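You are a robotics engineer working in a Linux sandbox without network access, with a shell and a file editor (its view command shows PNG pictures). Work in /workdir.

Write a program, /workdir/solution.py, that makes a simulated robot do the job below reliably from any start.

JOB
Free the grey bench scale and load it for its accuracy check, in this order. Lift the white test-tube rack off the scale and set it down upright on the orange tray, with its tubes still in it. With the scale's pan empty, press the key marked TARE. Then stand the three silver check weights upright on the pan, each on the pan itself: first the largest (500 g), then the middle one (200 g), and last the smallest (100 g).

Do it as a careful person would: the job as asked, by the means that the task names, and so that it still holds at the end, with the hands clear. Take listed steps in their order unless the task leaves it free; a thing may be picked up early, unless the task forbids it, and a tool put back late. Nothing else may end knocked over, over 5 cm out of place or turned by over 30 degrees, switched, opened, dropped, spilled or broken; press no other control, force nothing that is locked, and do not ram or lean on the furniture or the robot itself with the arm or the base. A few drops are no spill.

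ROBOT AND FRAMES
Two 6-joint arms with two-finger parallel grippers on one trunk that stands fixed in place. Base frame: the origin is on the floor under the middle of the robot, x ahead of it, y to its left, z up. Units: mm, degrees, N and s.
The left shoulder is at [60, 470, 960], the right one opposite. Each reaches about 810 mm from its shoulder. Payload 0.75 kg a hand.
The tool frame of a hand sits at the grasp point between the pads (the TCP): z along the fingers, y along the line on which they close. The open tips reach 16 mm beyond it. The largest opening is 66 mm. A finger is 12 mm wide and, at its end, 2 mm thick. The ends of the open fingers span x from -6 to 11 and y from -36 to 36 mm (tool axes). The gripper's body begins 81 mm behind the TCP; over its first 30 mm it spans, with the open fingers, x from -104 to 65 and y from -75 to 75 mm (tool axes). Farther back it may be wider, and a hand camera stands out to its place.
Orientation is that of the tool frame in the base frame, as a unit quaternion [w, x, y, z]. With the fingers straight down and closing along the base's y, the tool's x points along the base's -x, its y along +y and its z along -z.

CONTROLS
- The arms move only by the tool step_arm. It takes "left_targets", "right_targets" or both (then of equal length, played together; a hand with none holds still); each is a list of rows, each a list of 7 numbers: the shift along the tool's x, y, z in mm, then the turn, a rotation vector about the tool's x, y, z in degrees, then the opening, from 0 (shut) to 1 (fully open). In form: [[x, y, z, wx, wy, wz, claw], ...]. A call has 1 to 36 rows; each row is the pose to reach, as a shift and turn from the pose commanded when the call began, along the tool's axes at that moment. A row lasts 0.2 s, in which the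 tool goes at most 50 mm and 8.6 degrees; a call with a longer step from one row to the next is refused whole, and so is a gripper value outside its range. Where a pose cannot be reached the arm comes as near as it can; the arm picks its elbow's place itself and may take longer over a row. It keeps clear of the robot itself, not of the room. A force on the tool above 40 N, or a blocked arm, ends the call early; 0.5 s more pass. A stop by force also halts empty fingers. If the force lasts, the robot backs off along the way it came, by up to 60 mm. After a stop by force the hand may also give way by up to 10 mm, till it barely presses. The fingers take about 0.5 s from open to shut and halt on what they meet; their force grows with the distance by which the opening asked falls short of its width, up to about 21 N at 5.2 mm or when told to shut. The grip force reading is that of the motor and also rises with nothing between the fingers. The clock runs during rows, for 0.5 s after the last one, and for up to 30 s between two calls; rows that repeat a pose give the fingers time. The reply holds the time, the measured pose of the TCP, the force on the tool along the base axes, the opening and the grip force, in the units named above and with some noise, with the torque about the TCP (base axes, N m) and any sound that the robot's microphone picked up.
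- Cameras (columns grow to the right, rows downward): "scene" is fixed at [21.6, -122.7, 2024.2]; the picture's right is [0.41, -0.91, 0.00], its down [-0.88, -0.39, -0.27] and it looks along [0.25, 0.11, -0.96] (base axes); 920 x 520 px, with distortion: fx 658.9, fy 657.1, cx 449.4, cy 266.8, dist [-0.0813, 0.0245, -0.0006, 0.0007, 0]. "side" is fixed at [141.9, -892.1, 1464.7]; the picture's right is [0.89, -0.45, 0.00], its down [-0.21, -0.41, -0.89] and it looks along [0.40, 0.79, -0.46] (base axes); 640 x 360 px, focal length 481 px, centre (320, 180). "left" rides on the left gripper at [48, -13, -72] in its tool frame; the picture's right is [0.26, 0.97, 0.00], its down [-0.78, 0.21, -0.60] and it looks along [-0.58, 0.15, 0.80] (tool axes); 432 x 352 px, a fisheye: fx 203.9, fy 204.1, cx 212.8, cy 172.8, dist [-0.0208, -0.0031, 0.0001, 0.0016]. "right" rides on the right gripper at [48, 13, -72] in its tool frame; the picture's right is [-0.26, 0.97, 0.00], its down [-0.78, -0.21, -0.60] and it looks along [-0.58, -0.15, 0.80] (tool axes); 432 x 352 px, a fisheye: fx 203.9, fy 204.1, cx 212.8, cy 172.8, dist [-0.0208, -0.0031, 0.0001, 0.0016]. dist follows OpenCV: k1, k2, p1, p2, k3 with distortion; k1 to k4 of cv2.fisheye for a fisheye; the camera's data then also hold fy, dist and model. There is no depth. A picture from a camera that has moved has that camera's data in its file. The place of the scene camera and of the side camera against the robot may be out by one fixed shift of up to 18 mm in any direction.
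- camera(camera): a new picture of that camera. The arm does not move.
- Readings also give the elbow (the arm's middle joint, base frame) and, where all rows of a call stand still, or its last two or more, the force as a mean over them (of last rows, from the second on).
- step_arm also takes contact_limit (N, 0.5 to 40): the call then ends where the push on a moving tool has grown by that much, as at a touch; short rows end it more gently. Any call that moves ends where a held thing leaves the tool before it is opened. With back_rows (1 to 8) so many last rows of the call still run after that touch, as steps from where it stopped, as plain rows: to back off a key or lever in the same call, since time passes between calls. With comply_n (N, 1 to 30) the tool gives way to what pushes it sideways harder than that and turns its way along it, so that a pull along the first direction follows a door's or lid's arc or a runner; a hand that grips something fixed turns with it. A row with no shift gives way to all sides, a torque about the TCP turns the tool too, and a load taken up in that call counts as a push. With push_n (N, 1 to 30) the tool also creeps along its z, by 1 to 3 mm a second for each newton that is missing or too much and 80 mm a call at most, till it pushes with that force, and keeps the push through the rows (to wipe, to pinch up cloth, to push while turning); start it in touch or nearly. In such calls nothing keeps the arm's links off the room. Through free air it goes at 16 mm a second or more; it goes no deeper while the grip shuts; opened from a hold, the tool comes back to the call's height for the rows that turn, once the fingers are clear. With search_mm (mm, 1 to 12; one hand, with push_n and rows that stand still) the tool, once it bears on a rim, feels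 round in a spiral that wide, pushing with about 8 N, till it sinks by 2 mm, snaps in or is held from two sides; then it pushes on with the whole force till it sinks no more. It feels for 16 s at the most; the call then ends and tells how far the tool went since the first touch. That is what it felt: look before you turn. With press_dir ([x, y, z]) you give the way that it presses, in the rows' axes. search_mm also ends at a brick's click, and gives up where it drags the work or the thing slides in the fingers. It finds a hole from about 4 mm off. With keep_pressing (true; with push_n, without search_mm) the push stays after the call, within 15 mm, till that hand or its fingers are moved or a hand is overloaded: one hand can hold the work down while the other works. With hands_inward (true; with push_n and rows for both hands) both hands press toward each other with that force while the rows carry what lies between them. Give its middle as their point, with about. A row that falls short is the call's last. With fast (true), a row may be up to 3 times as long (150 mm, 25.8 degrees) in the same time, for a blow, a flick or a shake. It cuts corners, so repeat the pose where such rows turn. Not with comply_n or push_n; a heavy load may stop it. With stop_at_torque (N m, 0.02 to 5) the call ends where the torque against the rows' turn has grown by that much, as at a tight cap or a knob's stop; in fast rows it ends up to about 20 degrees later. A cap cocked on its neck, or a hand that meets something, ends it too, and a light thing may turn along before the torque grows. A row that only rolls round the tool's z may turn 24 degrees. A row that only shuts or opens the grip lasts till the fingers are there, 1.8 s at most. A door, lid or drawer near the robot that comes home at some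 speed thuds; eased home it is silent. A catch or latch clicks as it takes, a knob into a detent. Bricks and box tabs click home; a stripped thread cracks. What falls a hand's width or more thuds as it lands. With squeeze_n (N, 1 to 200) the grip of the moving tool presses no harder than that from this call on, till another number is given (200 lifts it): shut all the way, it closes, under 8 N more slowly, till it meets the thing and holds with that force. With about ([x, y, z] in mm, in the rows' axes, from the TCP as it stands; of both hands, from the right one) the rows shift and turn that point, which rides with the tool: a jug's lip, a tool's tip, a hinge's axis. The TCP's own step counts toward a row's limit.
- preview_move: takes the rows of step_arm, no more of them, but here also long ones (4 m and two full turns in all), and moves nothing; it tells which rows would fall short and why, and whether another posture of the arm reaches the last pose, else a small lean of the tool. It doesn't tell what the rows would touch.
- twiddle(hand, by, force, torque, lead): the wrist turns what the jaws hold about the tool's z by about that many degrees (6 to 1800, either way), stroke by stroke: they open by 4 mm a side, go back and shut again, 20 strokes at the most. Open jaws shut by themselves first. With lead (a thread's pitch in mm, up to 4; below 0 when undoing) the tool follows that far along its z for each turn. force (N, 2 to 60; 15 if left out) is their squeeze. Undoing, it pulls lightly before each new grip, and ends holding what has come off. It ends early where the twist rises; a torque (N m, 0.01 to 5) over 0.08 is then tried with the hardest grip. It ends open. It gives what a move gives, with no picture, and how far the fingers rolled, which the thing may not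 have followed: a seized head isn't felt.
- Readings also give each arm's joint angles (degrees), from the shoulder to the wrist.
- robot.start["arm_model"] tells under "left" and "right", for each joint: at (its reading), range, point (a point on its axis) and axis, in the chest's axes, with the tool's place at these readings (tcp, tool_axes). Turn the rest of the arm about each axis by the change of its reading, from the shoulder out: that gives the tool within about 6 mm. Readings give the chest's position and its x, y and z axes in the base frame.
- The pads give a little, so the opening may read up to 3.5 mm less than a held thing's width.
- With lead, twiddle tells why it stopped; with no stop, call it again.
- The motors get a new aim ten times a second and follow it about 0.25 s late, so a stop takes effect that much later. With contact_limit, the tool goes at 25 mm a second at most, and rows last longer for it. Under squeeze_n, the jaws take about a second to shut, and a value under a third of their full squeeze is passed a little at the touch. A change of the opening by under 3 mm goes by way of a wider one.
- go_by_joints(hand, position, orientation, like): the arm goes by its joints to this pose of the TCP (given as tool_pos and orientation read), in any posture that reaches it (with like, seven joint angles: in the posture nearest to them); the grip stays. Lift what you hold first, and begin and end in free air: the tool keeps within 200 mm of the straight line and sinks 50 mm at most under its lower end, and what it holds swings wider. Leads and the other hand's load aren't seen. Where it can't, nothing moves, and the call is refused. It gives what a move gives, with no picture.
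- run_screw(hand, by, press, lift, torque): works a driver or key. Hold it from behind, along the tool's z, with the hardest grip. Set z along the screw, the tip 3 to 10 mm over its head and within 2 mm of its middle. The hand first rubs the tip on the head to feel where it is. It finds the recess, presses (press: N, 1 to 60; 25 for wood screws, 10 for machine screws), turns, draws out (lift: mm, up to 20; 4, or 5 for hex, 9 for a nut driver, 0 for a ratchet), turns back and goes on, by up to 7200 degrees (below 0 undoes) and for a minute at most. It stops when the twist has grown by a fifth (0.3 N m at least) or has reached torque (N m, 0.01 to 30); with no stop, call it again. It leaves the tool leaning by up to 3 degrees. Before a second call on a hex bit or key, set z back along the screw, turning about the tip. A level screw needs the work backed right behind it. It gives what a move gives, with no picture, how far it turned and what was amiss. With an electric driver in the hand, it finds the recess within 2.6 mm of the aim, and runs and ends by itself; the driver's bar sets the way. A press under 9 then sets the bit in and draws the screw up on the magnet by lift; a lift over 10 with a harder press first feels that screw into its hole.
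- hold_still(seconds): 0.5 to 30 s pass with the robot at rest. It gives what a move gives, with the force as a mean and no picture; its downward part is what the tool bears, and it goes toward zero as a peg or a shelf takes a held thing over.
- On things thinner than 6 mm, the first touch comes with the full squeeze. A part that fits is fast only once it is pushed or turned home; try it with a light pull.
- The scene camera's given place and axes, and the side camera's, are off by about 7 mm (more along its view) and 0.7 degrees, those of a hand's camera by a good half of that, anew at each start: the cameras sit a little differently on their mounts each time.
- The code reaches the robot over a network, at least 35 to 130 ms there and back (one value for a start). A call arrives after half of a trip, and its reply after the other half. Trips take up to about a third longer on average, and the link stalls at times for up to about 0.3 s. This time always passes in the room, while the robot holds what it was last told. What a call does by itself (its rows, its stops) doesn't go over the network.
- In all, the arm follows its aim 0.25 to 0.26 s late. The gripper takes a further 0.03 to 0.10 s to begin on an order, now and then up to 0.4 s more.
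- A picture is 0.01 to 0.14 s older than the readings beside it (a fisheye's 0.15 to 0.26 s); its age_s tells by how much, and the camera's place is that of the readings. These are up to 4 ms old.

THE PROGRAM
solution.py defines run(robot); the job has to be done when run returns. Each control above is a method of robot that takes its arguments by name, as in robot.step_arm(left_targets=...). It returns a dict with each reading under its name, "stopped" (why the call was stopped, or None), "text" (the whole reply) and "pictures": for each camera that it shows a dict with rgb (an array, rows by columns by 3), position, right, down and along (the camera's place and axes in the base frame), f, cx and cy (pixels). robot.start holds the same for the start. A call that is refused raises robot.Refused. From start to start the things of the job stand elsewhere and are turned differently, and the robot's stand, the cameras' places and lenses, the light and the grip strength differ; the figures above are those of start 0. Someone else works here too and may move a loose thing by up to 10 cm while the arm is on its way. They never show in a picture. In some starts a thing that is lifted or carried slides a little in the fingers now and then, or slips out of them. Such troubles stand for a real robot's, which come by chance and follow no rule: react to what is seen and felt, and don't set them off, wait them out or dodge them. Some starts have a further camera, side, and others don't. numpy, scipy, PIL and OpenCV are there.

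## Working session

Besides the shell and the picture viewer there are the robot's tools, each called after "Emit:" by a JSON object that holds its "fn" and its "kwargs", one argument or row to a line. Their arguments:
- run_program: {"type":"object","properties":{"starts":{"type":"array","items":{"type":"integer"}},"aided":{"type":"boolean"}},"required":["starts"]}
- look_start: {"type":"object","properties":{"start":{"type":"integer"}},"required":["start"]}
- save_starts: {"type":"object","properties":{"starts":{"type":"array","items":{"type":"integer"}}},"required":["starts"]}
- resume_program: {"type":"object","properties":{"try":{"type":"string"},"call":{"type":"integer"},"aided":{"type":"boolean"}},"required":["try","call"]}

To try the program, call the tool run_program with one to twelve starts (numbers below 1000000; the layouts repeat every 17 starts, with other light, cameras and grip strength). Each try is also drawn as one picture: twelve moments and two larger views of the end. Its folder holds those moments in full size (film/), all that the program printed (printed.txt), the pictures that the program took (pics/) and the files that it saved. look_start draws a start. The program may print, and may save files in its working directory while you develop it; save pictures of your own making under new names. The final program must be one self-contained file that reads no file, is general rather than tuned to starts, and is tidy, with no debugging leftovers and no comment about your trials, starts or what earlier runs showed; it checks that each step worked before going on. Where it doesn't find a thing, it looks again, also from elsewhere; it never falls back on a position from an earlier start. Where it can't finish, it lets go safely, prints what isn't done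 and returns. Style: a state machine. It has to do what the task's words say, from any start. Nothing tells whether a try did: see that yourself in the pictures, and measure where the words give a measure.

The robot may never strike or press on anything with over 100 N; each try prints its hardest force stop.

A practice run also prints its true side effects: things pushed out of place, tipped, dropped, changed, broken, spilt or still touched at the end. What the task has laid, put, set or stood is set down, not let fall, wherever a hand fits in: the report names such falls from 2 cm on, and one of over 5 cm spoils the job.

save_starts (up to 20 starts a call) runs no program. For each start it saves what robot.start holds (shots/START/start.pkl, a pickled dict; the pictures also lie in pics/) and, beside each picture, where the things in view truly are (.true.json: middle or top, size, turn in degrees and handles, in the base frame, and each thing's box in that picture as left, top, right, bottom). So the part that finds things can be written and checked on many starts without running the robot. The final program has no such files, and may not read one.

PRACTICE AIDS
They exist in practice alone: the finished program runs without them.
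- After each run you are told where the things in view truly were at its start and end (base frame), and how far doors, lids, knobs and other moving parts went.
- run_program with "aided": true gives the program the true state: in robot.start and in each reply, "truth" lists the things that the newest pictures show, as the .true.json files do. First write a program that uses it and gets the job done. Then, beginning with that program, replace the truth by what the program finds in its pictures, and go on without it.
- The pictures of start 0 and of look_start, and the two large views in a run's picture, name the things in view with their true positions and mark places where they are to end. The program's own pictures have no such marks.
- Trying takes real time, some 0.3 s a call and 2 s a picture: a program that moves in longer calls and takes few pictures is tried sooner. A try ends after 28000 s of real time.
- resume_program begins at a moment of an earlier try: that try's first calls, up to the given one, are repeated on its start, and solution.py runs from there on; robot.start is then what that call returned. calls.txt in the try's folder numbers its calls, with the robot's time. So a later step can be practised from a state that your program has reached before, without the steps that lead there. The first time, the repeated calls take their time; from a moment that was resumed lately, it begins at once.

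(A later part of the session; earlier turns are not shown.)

Emit:
{"fn": "run_program", "kwargs": {
  "starts": [64,66,81,83,78,98,100,69,70,71,72,73],
  "aided": true
}}

```text
start 64: the program ran to its end; ended at 702 s after 305 calls; force stops 0; side effects: none; picture: runs/023_start64/film.png
truly, at the start (base frame, mm): test-tube rack middle [541.0, 180.0, 997.0], turned -180.0 degrees; orange tray middle [533.0, 545.0, 859.0], turned 0.0 degrees; tare key middle [331.0, 111.0, 902.0], slid to -0.0 (shut 0.0, open 2.0); large check weight middle [412.0, -110.0, 884.0], turned -66.0 degrees; scale pan top [511.0, 180.0, 961.0], turned -90.0 degrees; middle check weight middle [588.0, -52.0, 875.0], turned -9.0 degrees; small check weight middle [330.0, 436.0, 870.0], turned -9.0 degrees; tube cap middle [489.0, 150.0, 1079.0], turned -133.0 degrees; scale power key middle [331.0, 255.0, 902.0], slid to -0.0 (shut 0.0, open 2.0); tube cap middle [531.0, 190.0, 1079.0], turned 152.0 degrees; empty tube middle [489.0, 150.0, 1024.0], turned -133.0 degrees; stirring rod middle [305.0, -500.0, 853.0], turned -84.0 degrees; empty tube middle [531.0, 190.0, 1024.0], turned 152.0 degrees; lab beaker middle [520.0, -470.0, 897.0], turned -90.0 degrees; tube cap middle [593.0, 190.0, 1079.0], turned 130.0 degrees; tube cap middle [572.0, 130.0, 1079.0], turned 134.0 degrees
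truly, at the end (base frame, mm): test-tube rack middle [533.0, 541.0, 889.0], turned -180.0 degrees; orange tray middle [533.0, 545.0, 859.0], turned 0.0 degrees; tare key middle [331.0, 111.0, 902.0], slid to -0.0 (shut 0.0, open 2.0); large check weight middle [492.0, 135.0, 996.0], turned -91.0 degrees; scale pan top [511.0, 180.0, 961.0], turned -90.0 degrees; middle check weight middle [452.0, 90.0, 987.0], turned -5.0 degrees; small check weight middle [453.0, 222.0, 982.0], turned -54.0 degrees; sponge middle [315.0, -795.0, 866.0]; spray bottle trigger middle [483.0, -920.0, 1075.0], turned to -0.0 degrees (shut 0.0, open 20.0)
truly, parts that move: tare key slides from 0 (shut) to 2 (open) mm: -0 at the start, -0 to 1.5 on the way, -0 at the end; scale power key slides from 0 (shut) to 2 (open) mm: -0 at the start, -0 to -0 on the way, -0 at the end; cell light button slides from 0 (shut) to 2 (open) mm: -0 at the start, -0 to -0 on the way, -0 at the end; top drawer slides from 0 (shut) to 475 (open) mm: 0 at the start, 0 to 0 on the way, 0 at the end; second drawer slides from 0 (shut) to 475 (open) mm: 0 at the start, 0 to 0 on the way, 0 at the end; vortex mixer key slides from 0 (shut) to 2 (open) mm: -0 at the start, -0 to -0 on the way, -0 at the end; vortex cup slides from 0 (shut) to 3 (open) mm: -0 at the start, -0 to -0 on the way, -0 at the end; spray bottle trigger turns from 0 (shut) to 20 (open) degrees: -0 at the start, -0 to -0 on the way, -0 at the end
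[100] take_weight: the large weight is not where it was seen
[156] carry_weight: the load of the left hand slipped
The scale is tared and loaded.
calls 305

start 66: the program ran to its end; ended at 532 s after 257 calls; force stops 1, the hardest at 41 N; side effects: none; picture: runs/023_start66/film.png
truly, at the start (base frame, mm): test-tube rack middle [510.0, 188.0, 997.0], turned -180.0 degrees; orange tray middle [528.0, 528.0, 859.0], turned -173.0 degrees; tare key middle [300.0, 119.0, 902.0], slid to -0.0 (shut 0.0, open 2.0); large check weight middle [316.0, -2.0, 884.0], turned 95.0 degrees; scale pan top [480.0, 188.0, 961.0], turned -90.0 degrees; middle check weight middle [520.0, -61.0, 875.0], turned -95.0 degrees; small check weight middle [347.0, 501.0, 870.0], turned -78.0 degrees; tube cap middle [458.0, 158.0, 1079.0], turned -133.0 degrees; tube cap middle [500.0, 198.0, 1079.0], turned 152.0 degrees; empty tube middle [458.0, 158.0, 1024.0], turned -133.0 degrees; scale power key middle [300.0, 263.0, 902.0], slid to -0.0 (shut 0.0, open 2.0); empty tube middle [500.0, 198.0, 1024.0], turned 152.0 degrees; tube cap middle [562.0, 198.0, 1079.0], turned 130.0 degrees; tube cap middle [541.0, 138.0, 1079.0], turned 134.0 degrees; tube cap middle [500.0, 79.0, 1079.0], turned -135.0 degrees; empty tube middle [562.0, 198.0, 1024.0], turned 130.0 degrees
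truly, at the end (base frame, mm): test-tube rack middle [525.0, 528.0, 889.0], turned -173.0 degrees; orange tray middle [528.0, 528.0, 859.0], turned -173.0 degrees; tare key middle [300.0, 119.0, 902.0], slid to -0.0 (shut 0.0, open 2.0); large check weight middle [503.0, 98.0, 996.0], turned 70.0 degrees; scale pan top [480.0, 188.0, 961.0], turned -90.0 degrees; middle check weight middle [416.0, 94.0, 987.0], turned -139.0 degrees; small check weight middle [463.0, 188.0, 982.0], turned -123.0 degrees; stirring rod middle [355.0, -650.0, 853.0], turned -84.0 degrees; sponge middle [365.0, -945.0, 866.0]
truly, parts that move: tare key slides from 0 (shut) to 2 (open) mm: -0 at the start, -0 to 1.5 on the way, -0 at the end; scale power key slides from 0 (shut) to 2 (open) mm: -0 at the start, -0 to -0 on the way, -0 at the end; cell light button slides from 0 (shut) to 2 (open) mm: -0 at the start, -0 to -0 on the way, -0 at the end; top drawer slides from 0 (shut) to 475 (open) mm: 0 at the start, 0 to 0 on the way, 0 at the end; second drawer slides from 0 (shut) to 475 (open) mm: 0 at the start, 0 to 0 on the way, 0 at the end
[120] set_weight: the right hand stopped in row 3 (right hand): the force on the tool passed its limit at 41 N (the readings are from after the stop); the commanded pose is now the measured one
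The scale is tared and loaded.
calls 257

start 81: the program ran to its end; ended at 506 s after 240 calls; force stops 0; side effects: none; picture: runs/023_start81/film.png
truly, at the start (base frame, mm): test-tube rack middle [541.0, 180.0, 997.0], turned -180.0 degrees; orange tray middle [533.0, 545.0, 859.0], turned 0.0 degrees; tare key middle [331.0, 111.0, 902.0], slid to -0.0 (shut 0.0, open 2.0); large check weight middle [412.0, -110.0, 884.0], turned -66.0 degrees; scale pan top [511.0, 180.0, 961.0], turned -90.0 degrees; middle check weight middle [588.0, -52.0, 875.0], turned -9.0 degrees; small check weight middle [330.0, 436.0, 870.0], turned -9.0 degrees; tube cap middle [489.0, 150.0, 1079.0], turned -133.0 degrees; empty tube middle [489.0, 150.0, 1024.0], turned -133.0 degrees; tube cap middle [531.0, 190.0, 1079.0], turned 152.0 degrees; scale power key middle [331.0, 255.0, 902.0], slid to -0.0 (shut 0.0, open 2.0); empty tube middle [531.0, 190.0, 1024.0], turned 152.0 degrees; tube cap middle [531.0, 71.0, 1079.0], turned -135.0 degrees; stirring rod middle [305.0, -500.0, 853.0], turned -84.0 degrees; tube cap middle [572.0, 130.0, 1079.0], turned 134.0 degrees; waste tube middle [531.0, 71.0, 1024.0], turned -135.0 degrees
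truly, at the end (base frame, mm): test-tube rack middle [531.0, 545.0, 889.0], turned -180.0 degrees; orange tray middle [533.0, 545.0, 859.0], turned 0.0 degrees; tare key middle [331.0, 111.0, 902.0], slid to -0.0 (shut 0.0, open 2.0); large check weight middle [532.0, 179.0, 996.0], turned -44.0 degrees; scale pan top [511.0, 180.0, 961.0], turned -90.0 degrees; middle check weight middle [451.0, 90.0, 987.0], turned -4.0 degrees; small check weight middle [451.0, 182.0, 982.0], turned -31.0 degrees; sponge middle [315.0, -795.0, 866.0]; spray bottle trigger middle [483.0, -920.0, 1075.0], turned to -0.0 degrees (shut 0.0, open 20.0)
truly, parts that move: tare key slides from 0 (shut) to 2 (open) mm: -0 at the start, -0 to 1.5 on the way, -0 at the end; scale power key slides from 0 (shut) to 2 (open) mm: -0 at the start, -0 to -0 on the way, -0 at the end; cell light button slides from 0 (shut) to 2 (open) mm: -0 at the start, -0 to -0 on the way, -0 at the end; top drawer slides from 0 (shut) to 475 (open) mm: 0 at the start, 0 to 0 on the way, 0 at the end; second drawer slides from 0 (shut) to 475 (open) mm: 0 at the start, 0 to 0 on the way, 0 at the end; vortex mixer key slides from 0 (shut) to 2 (open) mm: -0 at the start, -0 to -0 on the way, -0 at the end; vortex cup slides from 0 (shut) to 3 (open) mm: -0 at the start, -0 to -0 on the way, -0 at the end; spray bottle trigger turns from 0 (shut) to 20 (open) degrees: -0 at the start, -0 to -0 on the way, -0 at the end
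The scale is tared and loaded.
calls 240

start 83: the program ran to its end; ended at 496 s after 236 calls; force stops 0; side effects: none; picture: runs/023_start83/film.png
truly, at the start (base frame, mm): test-tube rack middle [510.0, 188.0, 997.0], turned -180.0 degrees; orange tray middle [528.0, 528.0, 859.0], turned -173.0 degrees; tare key middle [300.0, 119.0, 902.0], slid to -0.0 (shut 0.0, open 2.0); large check weight middle [316.0, -2.0, 884.0], turned 95.0 degrees; scale pan top [480.0, 188.0, 961.0], turned -90.0 degrees; middle check weight middle [520.0, -61.0, 875.0], turned -95.0 degrees; small check weight middle [347.0, 501.0, 870.0], turned -78.0 degrees; tube cap middle [458.0, 158.0, 1079.0], turned -133.0 degrees; tube cap middle [500.0, 198.0, 1079.0], turned 152.0 degrees; empty tube middle [458.0, 158.0, 1024.0], turned -133.0 degrees; empty tube middle [500.0, 198.0, 1024.0], turned 152.0 degrees; scale power key middle [300.0, 263.0, 902.0], slid to -0.0 (shut 0.0, open 2.0); tube cap middle [562.0, 198.0, 1079.0], turned 130.0 degrees; tube cap middle [541.0, 138.0, 1079.0], turned 134.0 degrees; tube cap middle [500.0, 79.0, 1079.0], turned -135.0 degrees; empty tube middle [562.0, 198.0, 1024.0], turned 130.0 degrees
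truly, at the end (base frame, mm): test-tube rack middle [528.0, 527.0, 889.0], turned -173.0 degrees; orange tray middle [528.0, 528.0, 859.0], turned -173.0 degrees; tare key middle [300.0, 119.0, 902.0], slid to -0.0 (shut 0.0, open 2.0); large check weight middle [500.0, 96.0, 996.0], turned 74.0 degrees; scale pan top [480.0, 188.0, 961.0], turned -90.0 degrees; middle check weight middle [421.0, 97.0, 987.0], turned -72.0 degrees; small check weight middle [459.0, 185.0, 982.0], turned -123.0 degrees; stirring rod middle [355.0, -650.0, 853.0], turned -84.0 degrees
truly, parts that move: tare key slides from 0 (shut) to 2 (open) mm: -0 at the start, -0 to 1.5 on the way, -0 at the end; scale power key slides from 0 (shut) to 2 (open) mm: -0 at the start, -0 to -0 on the way, -0 at the end; cell light button slides from 0 (shut) to 2 (open) mm: -0 at the start, -0 to -0 on the way, -0 at the end; top drawer slides from 0 (shut) to 475 (open) mm: 0 at the start, 0 to 0 on the way, 0 at the end
The scale is tared and loaded.
calls 236

start 78: the program ran to its end; ended at 832 s after 213 calls; force stops 0; side effects: none; picture: runs/023_start78/film.png
truly, at the start (base frame, mm): test-tube rack middle [510.0, 501.0, 997.0], turned -180.0 degrees; orange tray middle [500.0, 831.0, 859.0], turned 0.0 degrees; tare key middle [300.0, 432.0, 902.0], slid to -0.0 (shut 0.0, open 2.0); large check weight middle [321.0, 301.0, 884.0], turned 117.0 degrees; scale pan top [480.0, 501.0, 961.0], turned -90.0 degrees; middle check weight middle [663.0, 322.0, 875.0], turned -54.0 degrees; small check weight middle [364.0, 845.0, 870.0], turned 138.0 degrees; tube cap middle [458.0, 471.0, 1079.0], turned -133.0 degrees; tube cap middle [500.0, 392.0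, 1079.0], turned -135.0 degrees; empty tube middle [458.0, 471.0, 1024.0], turned -133.0 degrees; tube cap middle [500.0, 511.0, 1079.0], turned 152.0 degrees; spray bottle trigger middle [533.0, -570.0, 1075.0], turned to -0.0 degrees (shut 0.0, open 20.0); waste tube middle [500.0, 392.0, 1024.0], turned -135.0 degrees; tube cap middle [541.0, 451.0, 1079.0], turned 134.0 degrees; empty tube middle [500.0, 511.0, 1024.0], turned 152.0 degrees; sponge middle [365.0, -445.0, 866.0]
truly, at the end (base frame, mm): test-tube rack middle [500.0, 836.0, 889.0], turned 180.0 degrees; orange tray middle [500.0, 831.0, 859.0], turned 0.0 degrees; tare key middle [300.0, 432.0, 902.0], slid to -0.0 (shut 0.0, open 2.0); large check weight middle [417.0, 410.0, 996.0], turned -175.0 degrees; scale pan top [480.0, 501.0, 961.0], turned -90.0 degrees; middle check weight middle [656.0, 381.0, 875.0], turned -53.0 degrees; small check weight middle [364.0, 845.0, 870.0], turned 138.0 degrees; scale power key middle [300.0, 576.0, 902.0], slid to -0.0 (shut 0.0, open 2.0); tube cap middle [448.0, 807.0, 971.0], turned -132.0 degrees; empty tube middle [448.0, 807.0, 916.0], turned -132.0 degrees; tube cap middle [490.0, 726.0, 971.0], turned -135.0 degrees
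truly, parts that move: tare key slides from 0 (shut) to 2 (open) mm: -0 at the start, -0 to 1.5 on the way, -0 at the end; spray bottle trigger turns from 0 (shut) to 20 (open) degrees: -0 at the start, -0 to -0 on the way, -0 at the end; scale power key slides from 0 (shut) to 2 (open) mm: -0 at the start, -0 to -0 on the way, -0 at the end; centrifuge start key slides from 0 (shut) to 2 (open) mm: -0 at the start, -0 to -0 on the way, -0 at the end; centrifuge stop key slides from 0 (shut) to 2 (open) mm: -0 at the start, -0 to -0 on the way, -0 at the end; cell light button slides from 0 (shut) to 2 (open) mm: -0 at the start, -0 to -0 on the way, -0 at the end; top drawer slides from 0 (shut) to 475 (open) mm: 0 at the start, 0 to 0 on the way, 0 at the end; second drawer slides from 0 (shut) to 475 (open) mm: 0 at the start, 0 to 0 on the way, 0 at the end
[119] take_weight: the middle weight is not where it was seen
[124] take_weight: the middle weight is out of reach
[126] take_weight: the middle weight is out of reach
[150] find_weights: weights not found: middle
[153] take_weight: the middle weight is out of reach
[155] take_weight: the middle weight is out of reach
[179] find_weights: weights not found: middle
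[182] take_weight: the middle weight is out of reach
[184] take_weight: the middle weight is out of reach
[208] find_weights: weights not found: middle
[211] take_weight: the middle weight is out of reach
[213] take_weight: the middle weight is out of reach
Not done: standing the middle weight on the pan, standing the small weight on the pan
calls 213

start 98: the program ran to its end; ended at 539 s after 259 calls; force stops 1, the hardest at 40 N; side effects: none; picture: runs/023_start98/film.png
truly, at the start (base frame, mm): test-tube rack middle [541.0, 180.0, 997.0], turned -180.0 degrees; orange tray middle [533.0, 545.0, 859.0], turned 0.0 degrees; tare key middle [331.0, 111.0, 902.0], slid to -0.0 (shut 0.0, open 2.0); large check weight middle [412.0, -110.0, 884.0], turned -66.0 degrees; scale pan top [511.0, 180.0, 961.0], turned -90.0 degrees; middle check weight middle [588.0, -52.0, 875.0], turned -9.0 degrees; small check weight middle [330.0, 436.0, 870.0], turned -9.0 degrees; tube cap middle [489.0, 150.0, 1079.0], turned -133.0 degrees; tube cap middle [531.0, 190.0, 1079.0], turned 152.0 degrees; empty tube middle [489.0, 150.0, 1024.0], turned -133.0 degrees; scale power key middle [331.0, 255.0, 902.0], slid to -0.0 (shut 0.0, open 2.0); empty tube middle [531.0, 190.0, 1024.0], turned 152.0 degrees; stirring rod middle [305.0, -500.0, 853.0], turned -84.0 degrees; tube cap middle [593.0, 190.0, 1079.0], turned 130.0 degrees; tube cap middle [572.0, 130.0, 1079.0], turned 134.0 degrees; tube cap middle [531.0, 71.0, 1079.0], turned -135.0 degrees
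truly, at the end (base frame, mm): test-tube rack middle [532.0, 536.0, 889.0], turned 180.0 degrees; orange tray middle [533.0, 545.0, 859.0], turned 0.0 degrees; tare key middle [331.0, 111.0, 902.0], slid to -0.0 (shut 0.0, open 2.0); large check weight middle [532.0, 179.0, 996.0], turned -51.0 degrees; scale pan top [511.0, 180.0, 961.0], turned -90.0 degrees; middle check weight middle [450.0, 92.0, 987.0], turned -3.0 degrees; small check weight middle [452.0, 178.0, 982.0], turned -29.0 degrees; sponge middle [315.0, -795.0, 866.0]; stirring rod middle [305.0, -500.0, 853.0], turned -84.0 degrees
truly, parts that move: tare key slides from 0 (shut) to 2 (open) mm: -0 at the start, -0 to 1.5 on the way, -0 at the end; scale power key slides from 0 (shut) to 2 (open) mm: -0 at the start, -0 to -0 on the way, -0 at the end; spray bottle trigger turns from 0 (shut) to 20 (open) degrees: -0 at the start, -0 to -0 on the way, -0 at the end; cell light button slides from 0 (shut) to 2 (open) mm: -0 at the start, -0 to -0 on the way, -0 at the end; top drawer slides from 0 (shut) to 475 (open) mm: 0 at the start, 0 to 0 on the way, 0 at the end; second drawer slides from 0 (shut) to 475 (open) mm: 0 at the start, 0 to 0 on the way, 0 at the end; vortex mixer key slides from 0 (shut) to 2 (open) mm: -0 at the start, -0 to -0 on the way, -0 at the end; vortex cup slides from 0 (shut) to 3 (open) mm: -0 at the start, -0 to -0 on the way, -0 at the end
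[132] set_weight: the right hand stopped in row 3 (right hand): the force on the tool passed its limit at 40 N (the readings are from after the stop); the commanded pose is now the measured one
[221] take_weight: the small weight is not where it was seen
The scale is tared and loaded.
calls 259

start 100: the program ran to its end; ended at 714 s after 312 calls; force stops 0; side effects: none; picture: runs/023_start100/film.png
truly, at the start (base frame, mm): test-tube rack middle [510.0, 188.0, 997.0], turned -180.0 degrees; orange tray middle [528.0, 528.0, 859.0], turned -173.0 degrees; tare key middle [300.0, 119.0, 902.0], slid to -0.0 (shut 0.0, open 2.0); large check weight middle [316.0, -2.0, 884.0], turned 95.0 degrees; scale pan top [480.0, 188.0, 961.0], turned -90.0 degrees; middle check weight middle [520.0, -61.0, 875.0], turned -95.0 degrees; small check weight middle [347.0, 501.0, 870.0], turned -78.0 degrees; tube cap middle [458.0, 158.0, 1079.0], turned -133.0 degrees; tube cap middle [500.0, 198.0, 1079.0], turned 152.0 degrees; empty tube middle [458.0, 158.0, 1024.0], turned -133.0 degrees; empty tube middle [500.0, 198.0, 1024.0], turned 152.0 degrees; scale power key middle [300.0, 263.0, 902.0], slid to -0.0 (shut 0.0, open 2.0); tube cap middle [562.0, 198.0, 1079.0], turned 130.0 degrees; tube cap middle [541.0, 138.0, 1079.0], turned 134.0 degrees; tube cap middle [500.0, 79.0, 1079.0], turned -135.0 degrees; empty tube middle [562.0, 198.0, 1024.0], turned 130.0 degrees
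truly, at the end (base frame, mm): test-tube rack middle [532.0, 529.0, 889.0], turned -173.0 degrees; orange tray middle [528.0, 528.0, 859.0], turned -173.0 degrees; tare key middle [300.0, 119.0, 902.0], slid to -0.0 (shut 0.0, open 2.0); large check weight middle [499.0, 96.0, 996.0], turned 72.0 degrees; scale pan top [480.0, 188.0, 961.0], turned -90.0 degrees; middle check weight middle [418.0, 98.0, 987.0], turned -40.0 degrees; small check weight middle [462.0, 186.0, 982.0], turned -123.0 degrees; stirring rod middle [355.0, -650.0, 853.0], turned -84.0 degrees
truly, parts that move: tare key slides from 0 (shut) to 2 (open) mm: -0 at the start, -0 to 1.5 on the way, -0 at the end; scale power key slides from 0 (shut) to 2 (open) mm: -0 at the start, -0 to -0 on the way, -0 at the end; cell light button slides from 0 (shut) to 2 (open) mm: -0 at the start, -0 to -0 on the way, -0 at the end; top drawer slides from 0 (shut) to 475 (open) mm: 0 at the start, 0 to 0 on the way, 0 at the end; second drawer slides from 0 (shut) to 475 (open) mm: 0 at the start, 0 to 0 on the way, 0 at the end
[179] take_weight: the middle weight is not where it was seen
[199] carry_weight: the right hand stopped in row 5 (right hand): the held thing left the tool; the commanded pose is now the measured one
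[226] carry_weight: the right hand stopped in row 7 (right hand): the held thing left the tool; the commanded pose is now the measured one
The scale is tared and loaded.
calls 312

start 69: the program ran to its end; ended at 493 s after 242 calls; force stops 0; side effects: none; picture: runs/023_start69/film.png
truly, at the start (base frame, mm): test-tube rack middle [460.0, -165.0, 997.0], turned 180.0 degrees; orange tray middle [458.0, 274.0, 859.0], turned -172.0 degrees; tare key middle [250.0, -234.0, 902.0], slid to -0.0 (shut 0.0, open 2.0); large check weight middle [361.0, -480.0, 884.0], turned 101.0 degrees; scale pan top [430.0, -165.0, 961.0], turned -90.0 degrees; middle check weight middle [622.0, -425.0, 875.0], turned 16.0 degrees; small check weight middle [316.0, 68.0, 870.0], turned 95.0 degrees; tube cap middle [450.0, -274.0, 1079.0], turned -135.0 degrees; tube cap middle [408.0, -195.0, 1079.0], turned -133.0 degrees; waste tube middle [450.0, -274.0, 1024.0], turned -135.0 degrees; tube cap middle [450.0, -155.0, 1079.0], turned 152.0 degrees; tube cap middle [491.0, -215.0, 1079.0], turned 134.0 degrees; empty tube middle [450.0, -155.0, 1024.0], turned 152.0 degrees; balance tube middle [491.0, -215.0, 1024.0], turned 134.0 degrees; tube cap middle [512.0, -155.0, 1079.0], turned 130.0 degrees; cell light button middle [608.0, -310.0, 1140.0], slid to -0.0 (shut 0.0, open 2.0)
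truly, at the end (base frame, mm): test-tube rack middle [462.0, 269.0, 889.0], turned -170.0 degrees; orange tray middle [458.0, 274.0, 859.0], turned -172.0 degrees; tare key middle [250.0, -234.0, 902.0], slid to -0.0 (shut 0.0, open 2.0); large check weight middle [453.0, -73.0, 996.0], turned 168.0 degrees; scale pan top [430.0, -165.0, 961.0], turned -90.0 degrees; middle check weight middle [372.0, -75.0, 987.0], turned 84.0 degrees; small check weight middle [454.0, -161.0, 982.0], turned 118.0 degrees; stirring rod middle [305.0, -800.0, 853.0], turned -84.0 degrees
truly, parts that move: tare key slides from 0 (shut) to 2 (open) mm: -0 at the start, -0 to 1.5 on the way, -0 at the end; cell light button slides from 0 (shut) to 2 (open) mm: -0 at the start, -0 to -0 on the way, -0 at the end; scale power key slides from 0 (shut) to 2 (open) mm: -0 at the start, -0 to -0 on the way, -0 at the end; top drawer slides from 0 (shut) to 475 (open) mm: 0 at the start, 0 to 0 on the way, 0 at the end; second drawer slides from 0 (shut) to 475 (open) mm: 0 at the start, 0 to 0 on the way, 0 at the end; vortex mixer key slides from 0 (shut) to 2 (open) mm: -0 at the start, -0 to -0 on the way, -0 at the end; vortex cup slides from 0 (shut) to 3 (open) mm: -0 at the start, -0 to -0 on the way, -0 at the end
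The scale is tared and loaded.
calls 242

start 70: the program ran to its end; ended at 715 s after 322 calls; force stops 0; side effects: none; picture: runs/023_start70/film.png
truly, at the start (base frame, mm): test-tube rack middle [460.0, -214.0, 997.0], turned -180.0 degrees; orange tray middle [484.0, 168.0, 859.0], turned 94.0 degrees; tare key middle [250.0, -283.0, 902.0], slid to -0.0 (shut 0.0, open 2.0); large check weight middle [398.0, -549.0, 884.0], turned -111.0 degrees; scale pan top [430.0, -214.0, 961.0], turned -90.0 degrees; middle check weight middle [455.0, -481.0, 875.0], turned 35.0 degrees; small check weight middle [294.0, 75.0, 870.0], turned 45.0 degrees; tube cap middle [408.0, -244.0, 1079.0], turned -133.0 degrees; tube cap middle [450.0, -323.0, 1079.0], turned -135.0 degrees; empty tube middle [408.0, -244.0, 1024.0], turned -133.0 degrees; waste tube middle [450.0, -323.0, 1024.0], turned -135.0 degrees; tube cap middle [450.0, -204.0, 1079.0], turned 152.0 degrees; tube cap middle [491.0, -264.0, 1079.0], turned 134.0 degrees; empty tube middle [450.0, -204.0, 1024.0], turned 152.0 degrees; balance tube middle [491.0, -264.0, 1024.0], turned 134.0 degrees; tube cap middle [512.0, -204.0, 1079.0], turned 130.0 degrees
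truly, at the end (base frame, mm): test-tube rack middle [488.0, 162.0, 889.0], turned -86.0 degrees; orange tray middle [484.0, 167.0, 859.0], turned 94.0 degrees; tare key middle [250.0, -283.0, 902.0], slid to -0.0 (shut 0.0, open 2.0); large check weight middle [457.0, -171.0, 996.0], turned -58.0 degrees; scale pan top [430.0, -214.0, 961.0], turned -90.0 degrees; middle check weight middle [374.0, -167.0, 987.0], turned 58.0 degrees; small check weight middle [416.0, -253.0, 982.0], turned 21.0 degrees
truly, parts that move: tare key slides from 0 (shut) to 2 (open) mm: -0 at the start, -0 to 1.5 on the way, -0 at the end; scale power key slides from 0 (shut) to 2 (open) mm: -0 at the start, -0 to -0 on the way, -0 at the end; cell light button slides from 0 (shut) to 2 (open) mm: -0 at the start, -0 to -0 on the way, -0 at the end; top drawer slides from 0 (shut) to 475 (open) mm: 0 at the start, 0 to 0 on the way, 0 at the end; second drawer slides from 0 (shut) to 475 (open) mm: 0 at the start, 0 to 0 on the way, 0 at the end
[7] take_rack: the tray is no longer where it was
[206] take_weight: the large weight is not where it was seen
The scale is tared and loaded.
calls 322

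start 71: the program ran to its end; ended at 500 s after 230 calls; force stops 0; side effects: none; picture: runs/023_start71/film.png
truly, at the start (base frame, mm): test-tube rack middle [460.0, -317.0, 997.0], turned 180.0 degrees; orange tray middle [411.0, 121.0, 859.0], turned 133.0 degrees; tare key middle [250.0, -386.0, 902.0], slid to -0.0 (shut 0.0, open 2.0); large check weight middle [473.0, -532.0, 884.0], turned -73.0 degrees; scale pan top [430.0, -317.0, 961.0], turned -90.0 degrees; middle check weight middle [472.0, -665.0, 875.0], turned 125.0 degrees; small check weight middle [323.0, -133.0, 870.0], turned -1.0 degrees; tube cap middle [408.0, -347.0, 1079.0], turned -133.0 degrees; tube cap middle [450.0, -307.0, 1079.0], turned 152.0 degrees; empty tube middle [408.0, -347.0, 1024.0], turned -133.0 degrees; empty tube middle [450.0, -307.0, 1024.0], turned 152.0 degrees; tube cap middle [450.0, -426.0, 1079.0], turned -135.0 degrees; tube cap middle [491.0, -367.0, 1079.0], turned 134.0 degrees; tube cap middle [512.0, -307.0, 1079.0], turned 130.0 degrees; waste tube middle [450.0, -426.0, 1024.0], turned -135.0 degrees; balance tube middle [491.0, -367.0, 1024.0], turned 134.0 degrees
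truly, at the end (base frame, mm): test-tube rack middle [412.0, 120.0, 889.0], turned 133.0 degrees; orange tray middle [411.0, 121.0, 859.0], turned 133.0 degrees; tare key middle [250.0, -386.0, 902.0], slid to -0.0 (shut 0.0, open 2.0); large check weight middle [451.0, -407.0, 996.0], turned -118.0 degrees; scale pan top [430.0, -317.0, 961.0], turned -90.0 degrees; middle check weight middle [450.0, -273.0, 987.0], turned 175.0 degrees; small check weight middle [374.0, -315.0, 982.0], turned 97.0 degrees; stirring rod middle [305.0, -900.0, 853.0], turned -84.0 degrees
truly, parts that move: tare key slides from 0 (shut) to 2 (open) mm: -0 at the start, -0 to 1.5 on the way, -0 at the end; scale power key slides from 0 (shut) to 2 (open) mm: -0 at the start, -0 to -0 on the way, -0 at the end; cell light button slides from 0 (shut) to 2 (open) mm: -0 at the start, -0 to -0 on the way, -0 at the end; top drawer slides from 0 (shut) to 475 (open) mm: 0 at the start, 0 to 0 on the way, 0 at the end; vortex mixer key slides from 0 (shut) to 2 (open) mm: -0 at the start, -0 to -0 on the way, -0 at the end; second drawer slides from 0 (shut) to 475 (open) mm: 0 at the start, 0 to 0 on the way, 0 at the end; vortex cup slides from 0 (shut) to 3 (open) mm: -0 at the start, -0 to -0 on the way, -0 at the end
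The scale is tared and loaded.
calls 230

start 72: the program ran to its end; ended at 501 s after 235 calls; force stops 0; side effects: none; picture: runs/023_start72/film.png
truly, at the start (base frame, mm): test-tube rack middle [510.0, -320.0, 997.0], turned -180.0 degrees; orange tray middle [514.0, 121.0, 859.0], turned -80.0 degrees; tare key middle [300.0, -389.0, 902.0], slid to -0.0 (shut 0.0, open 2.0); large check weight middle [545.0, -528.0, 884.0], turned -107.0 degrees; scale pan top [480.0, -320.0, 961.0], turned -90.0 degrees; middle check weight middle [644.0, -579.0, 875.0], turned -78.0 degrees; small check weight middle [426.0, -143.0, 870.0], turned 26.0 degrees; tube cap middle [458.0, -350.0, 1079.0], turned -133.0 degrees; tube cap middle [500.0, -429.0, 1079.0], turned -135.0 degrees; empty tube middle [458.0, -350.0, 1024.0], turned -133.0 degrees; tube cap middle [500.0, -310.0, 1079.0], turned 152.0 degrees; waste tube middle [500.0, -429.0, 1024.0], turned -135.0 degrees; tube cap middle [541.0, -370.0, 1079.0], turned 134.0 degrees; empty tube middle [500.0, -310.0, 1024.0], turned 152.0 degrees; balance tube middle [541.0, -370.0, 1024.0], turned 134.0 degrees; tube cap middle [562.0, -310.0, 1079.0], turned 130.0 degrees
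truly, at the end (base frame, mm): test-tube rack middle [517.0, 119.0, 889.0], turned -80.0 degrees; orange tray middle [514.0, 121.0, 859.0], turned -80.0 degrees; tare key middle [300.0, -389.0, 902.0], slid to -0.0 (shut 0.0, open 2.0); large check weight middle [500.0, -411.0, 996.0], turned -153.0 degrees; scale pan top [480.0, -320.0, 961.0], turned -90.0 degrees; middle check weight middle [503.0, -231.0, 987.0], turned -56.0 degrees; small check weight middle [460.0, -320.0, 982.0], turned 116.0 degrees
truly, parts that move: tare key slides from 0 (shut) to 2 (open) mm: -0 at the start, -0 to 1.5 on the way, -0 at the end; scale power key slides from 0 (shut) to 2 (open) mm: -0 at the start, -0 to -0 on the way, -0 at the end; cell light button slides from 0 (shut) to 2 (open) mm: -0 at the start, -0 to -0 on the way, -0 at the end; top drawer slides from 0 (shut) to 475 (open) mm: 0 at the start, 0 to 0 on the way, 0 at the end; vortex mixer key slides from 0 (shut) to 2 (open) mm: -0 at the start, -0 to -0 on the way, -0 at the end; vortex cup slides from 0 (shut) to 3 (open) mm: -0 at the start, -0 to -0 on the way, -0 at the end
The scale is tared and loaded.
calls 235

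start 73: the program ran to its end; ended at 495 s after 220 calls; force stops 0; side effects: none; picture: runs/023_start73/film.png
truly, at the start (base frame, mm): test-tube rack middle [410.0, -233.0, 997.0], turned -180.0 degrees; orange tray middle [365.0, 227.0, 859.0], turned -148.0 degrees; tare key middle [200.0, -302.0, 902.0], slid to -0.0 (shut 0.0, open 2.0); large check weight middle [290.0, -524.0, 884.0], turned 30.0 degrees; scale pan top [380.0, -233.0, 961.0], turned -90.0 degrees; middle check weight middle [462.0, -574.0, 875.0], turned 119.0 degrees; small check weight middle [372.0, -16.0, 870.0], turned 40.0 degrees; tube cap middle [358.0, -263.0, 1079.0], turned -133.0 degrees; tube cap middle [400.0, -342.0, 1079.0], turned -135.0 degrees; tube cap middle [400.0, -223.0, 1079.0], turned 152.0 degrees; empty tube middle [358.0, -263.0, 1024.0], turned -133.0 degrees; tube cap middle [441.0, -283.0, 1079.0], turned 134.0 degrees; waste tube middle [400.0, -342.0, 1024.0], turned -135.0 degrees; empty tube middle [400.0, -223.0, 1024.0], turned 152.0 degrees; tube cap middle [462.0, -223.0, 1079.0], turned 130.0 degrees; balance tube middle [441.0, -283.0, 1024.0], turned 134.0 degrees
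truly, at the end (base frame, mm): test-tube rack middle [364.0, 226.0, 889.0], turned -148.0 degrees; orange tray middle [365.0, 227.0, 859.0], turned -148.0 degrees; tare key middle [200.0, -302.0, 902.0], slid to -0.0 (shut 0.0, open 2.0); large check weight middle [400.0, -319.0, 996.0], turned 81.0 degrees; scale pan top [380.0, -233.0, 961.0], turned -90.0 degrees; middle check weight middle [359.0, -188.0, 987.0], turned -173.0 degrees; small check weight middle [321.0, -230.0, 982.0], turned 108.0 degrees; stirring rod middle [255.0, -950.0, 853.0], turned -84.0 degrees
truly, parts that move: tare key slides from 0 (shut) to 2 (open) mm: -0 at the start, -0 to 1.5 on the way, -0 at the end; scale power key slides from 0 (shut) to 2 (open) mm: -0 at the start, -0 to -0 on the way, -0 at the end; cell light button slides from 0 (shut) to 2 (open) mm: -0 at the start, -0 to -0 on the way, -0 at the end; top drawer slides from 0 (shut) to 475 (open) mm: 0 at the start, 0 to 0 on the way, 0 at the end; second drawer slides from 0 (shut) to 475 (open) mm: 0 at the start, 0 to 0 on the way, 0 at the end; vortex mixer key slides from 0 (shut) to 2 (open) mm: -0 at the start, -0 to -0 on the way, -0 at the end; vortex cup slides from 0 (shut) to 3 (open) mm: -0 at the start, -0 to -0 on the way, -0 at the end
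The scale is tared and loaded.
calls 220
```

```bash
cd /workdir; ls; ls dev dev/parts; wc -l dev/parts/*.py; cat dev/cfg.json; ls runs | tail -30
```

```text
dev
pics
runs
shots
solution.py
start0
dev:
__pycache__
a.png
aided.py
an1.py
an2.py
an3.py
an4.py
b.png
calib.py
cam.py
cfg.json
ed.py
err.pkl
err.txt
err2.pkl
feas.pkl
fing.pkl
fing.py
fing2.py
fitrack.py
fric.pkl
green.py
handm.py
logs.py
lying.pkl
lying_fit.pkl
m0.png
m1.png
m2.png
main.py
main_020.py
main_021.py
mk.sh
mont.py
o0.txt
o1.txt
parts
rect.py
solution_wrap.py
summ.py
t_53.py
t_55.py
t_55b.py
t_61.py
t_64.py
t_64b.py
t_9.py
t_blind.py
t_cal.py
t_cal2.py
t_dr.py
t_ev.py
t_find.py
t_fr.py
t_fric.py
t_fric2.py
t_fric3.py
t_fric4.py
t_ft.py
t_h3.py
t_h4.py
t_h5.py
t_hand.py
t_ldir.py
t_lds.py
t_lie.py
t_lift.py
t_look.py
t_ly2.py
t_nr.py
t_nw.py
t_plan.py
t_plan2.py
t_plan3.py
t_plan4.py
t_plan5.py
t_pn.py
t_pr.py
t_rack.py
t_rank.py
t_rt.py
t_sc.py
t_scene.py
t_sw.py
t_sweep.py
t_tr.py
t_tray.py
t_ty.py
t_ty2.py
t_ty3.py
t_ty4.py
t_wcal.py
t_wh4.py
t_whand.py
t_ws4.py
t_wscene.py
t_wscene2.py
t_wscene3.py
wrap.py
x.py

dev/parts:
a_base.py
b_fingers.py
c_rack.py
d_arm.py
e_hand.py
m_plan.py
n_room.py
o_find.py
p_moves.py
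r_job.py
  249 dev/parts/a_base.py
   57 dev/parts/b_fingers.py
  153 dev/parts/c_rack.py
   51 dev/parts/d_arm.py
  186 dev/parts/e_hand.py
  135 dev/parts/m_plan.py
  119 dev/parts/n_room.py
  202 dev/parts/o_find.py
  197 dev/parts/p_moves.py
  558 dev/parts/r_job.py
 1907 total
{}
021_start55
021_start56
021_start57
021_start58
021_start59
021_start60
022_start52
022_start53
022_start55
022_start59
022_start61
022_start62
022_start63
022_start64
022_start65
022_start66
022_start67
022_start68
023_start100
023_start64
023_start66
023_start69
023_start70
023_start71
023_start72
023_start73
023_start78
023_start81
023_start83
023_start98
```

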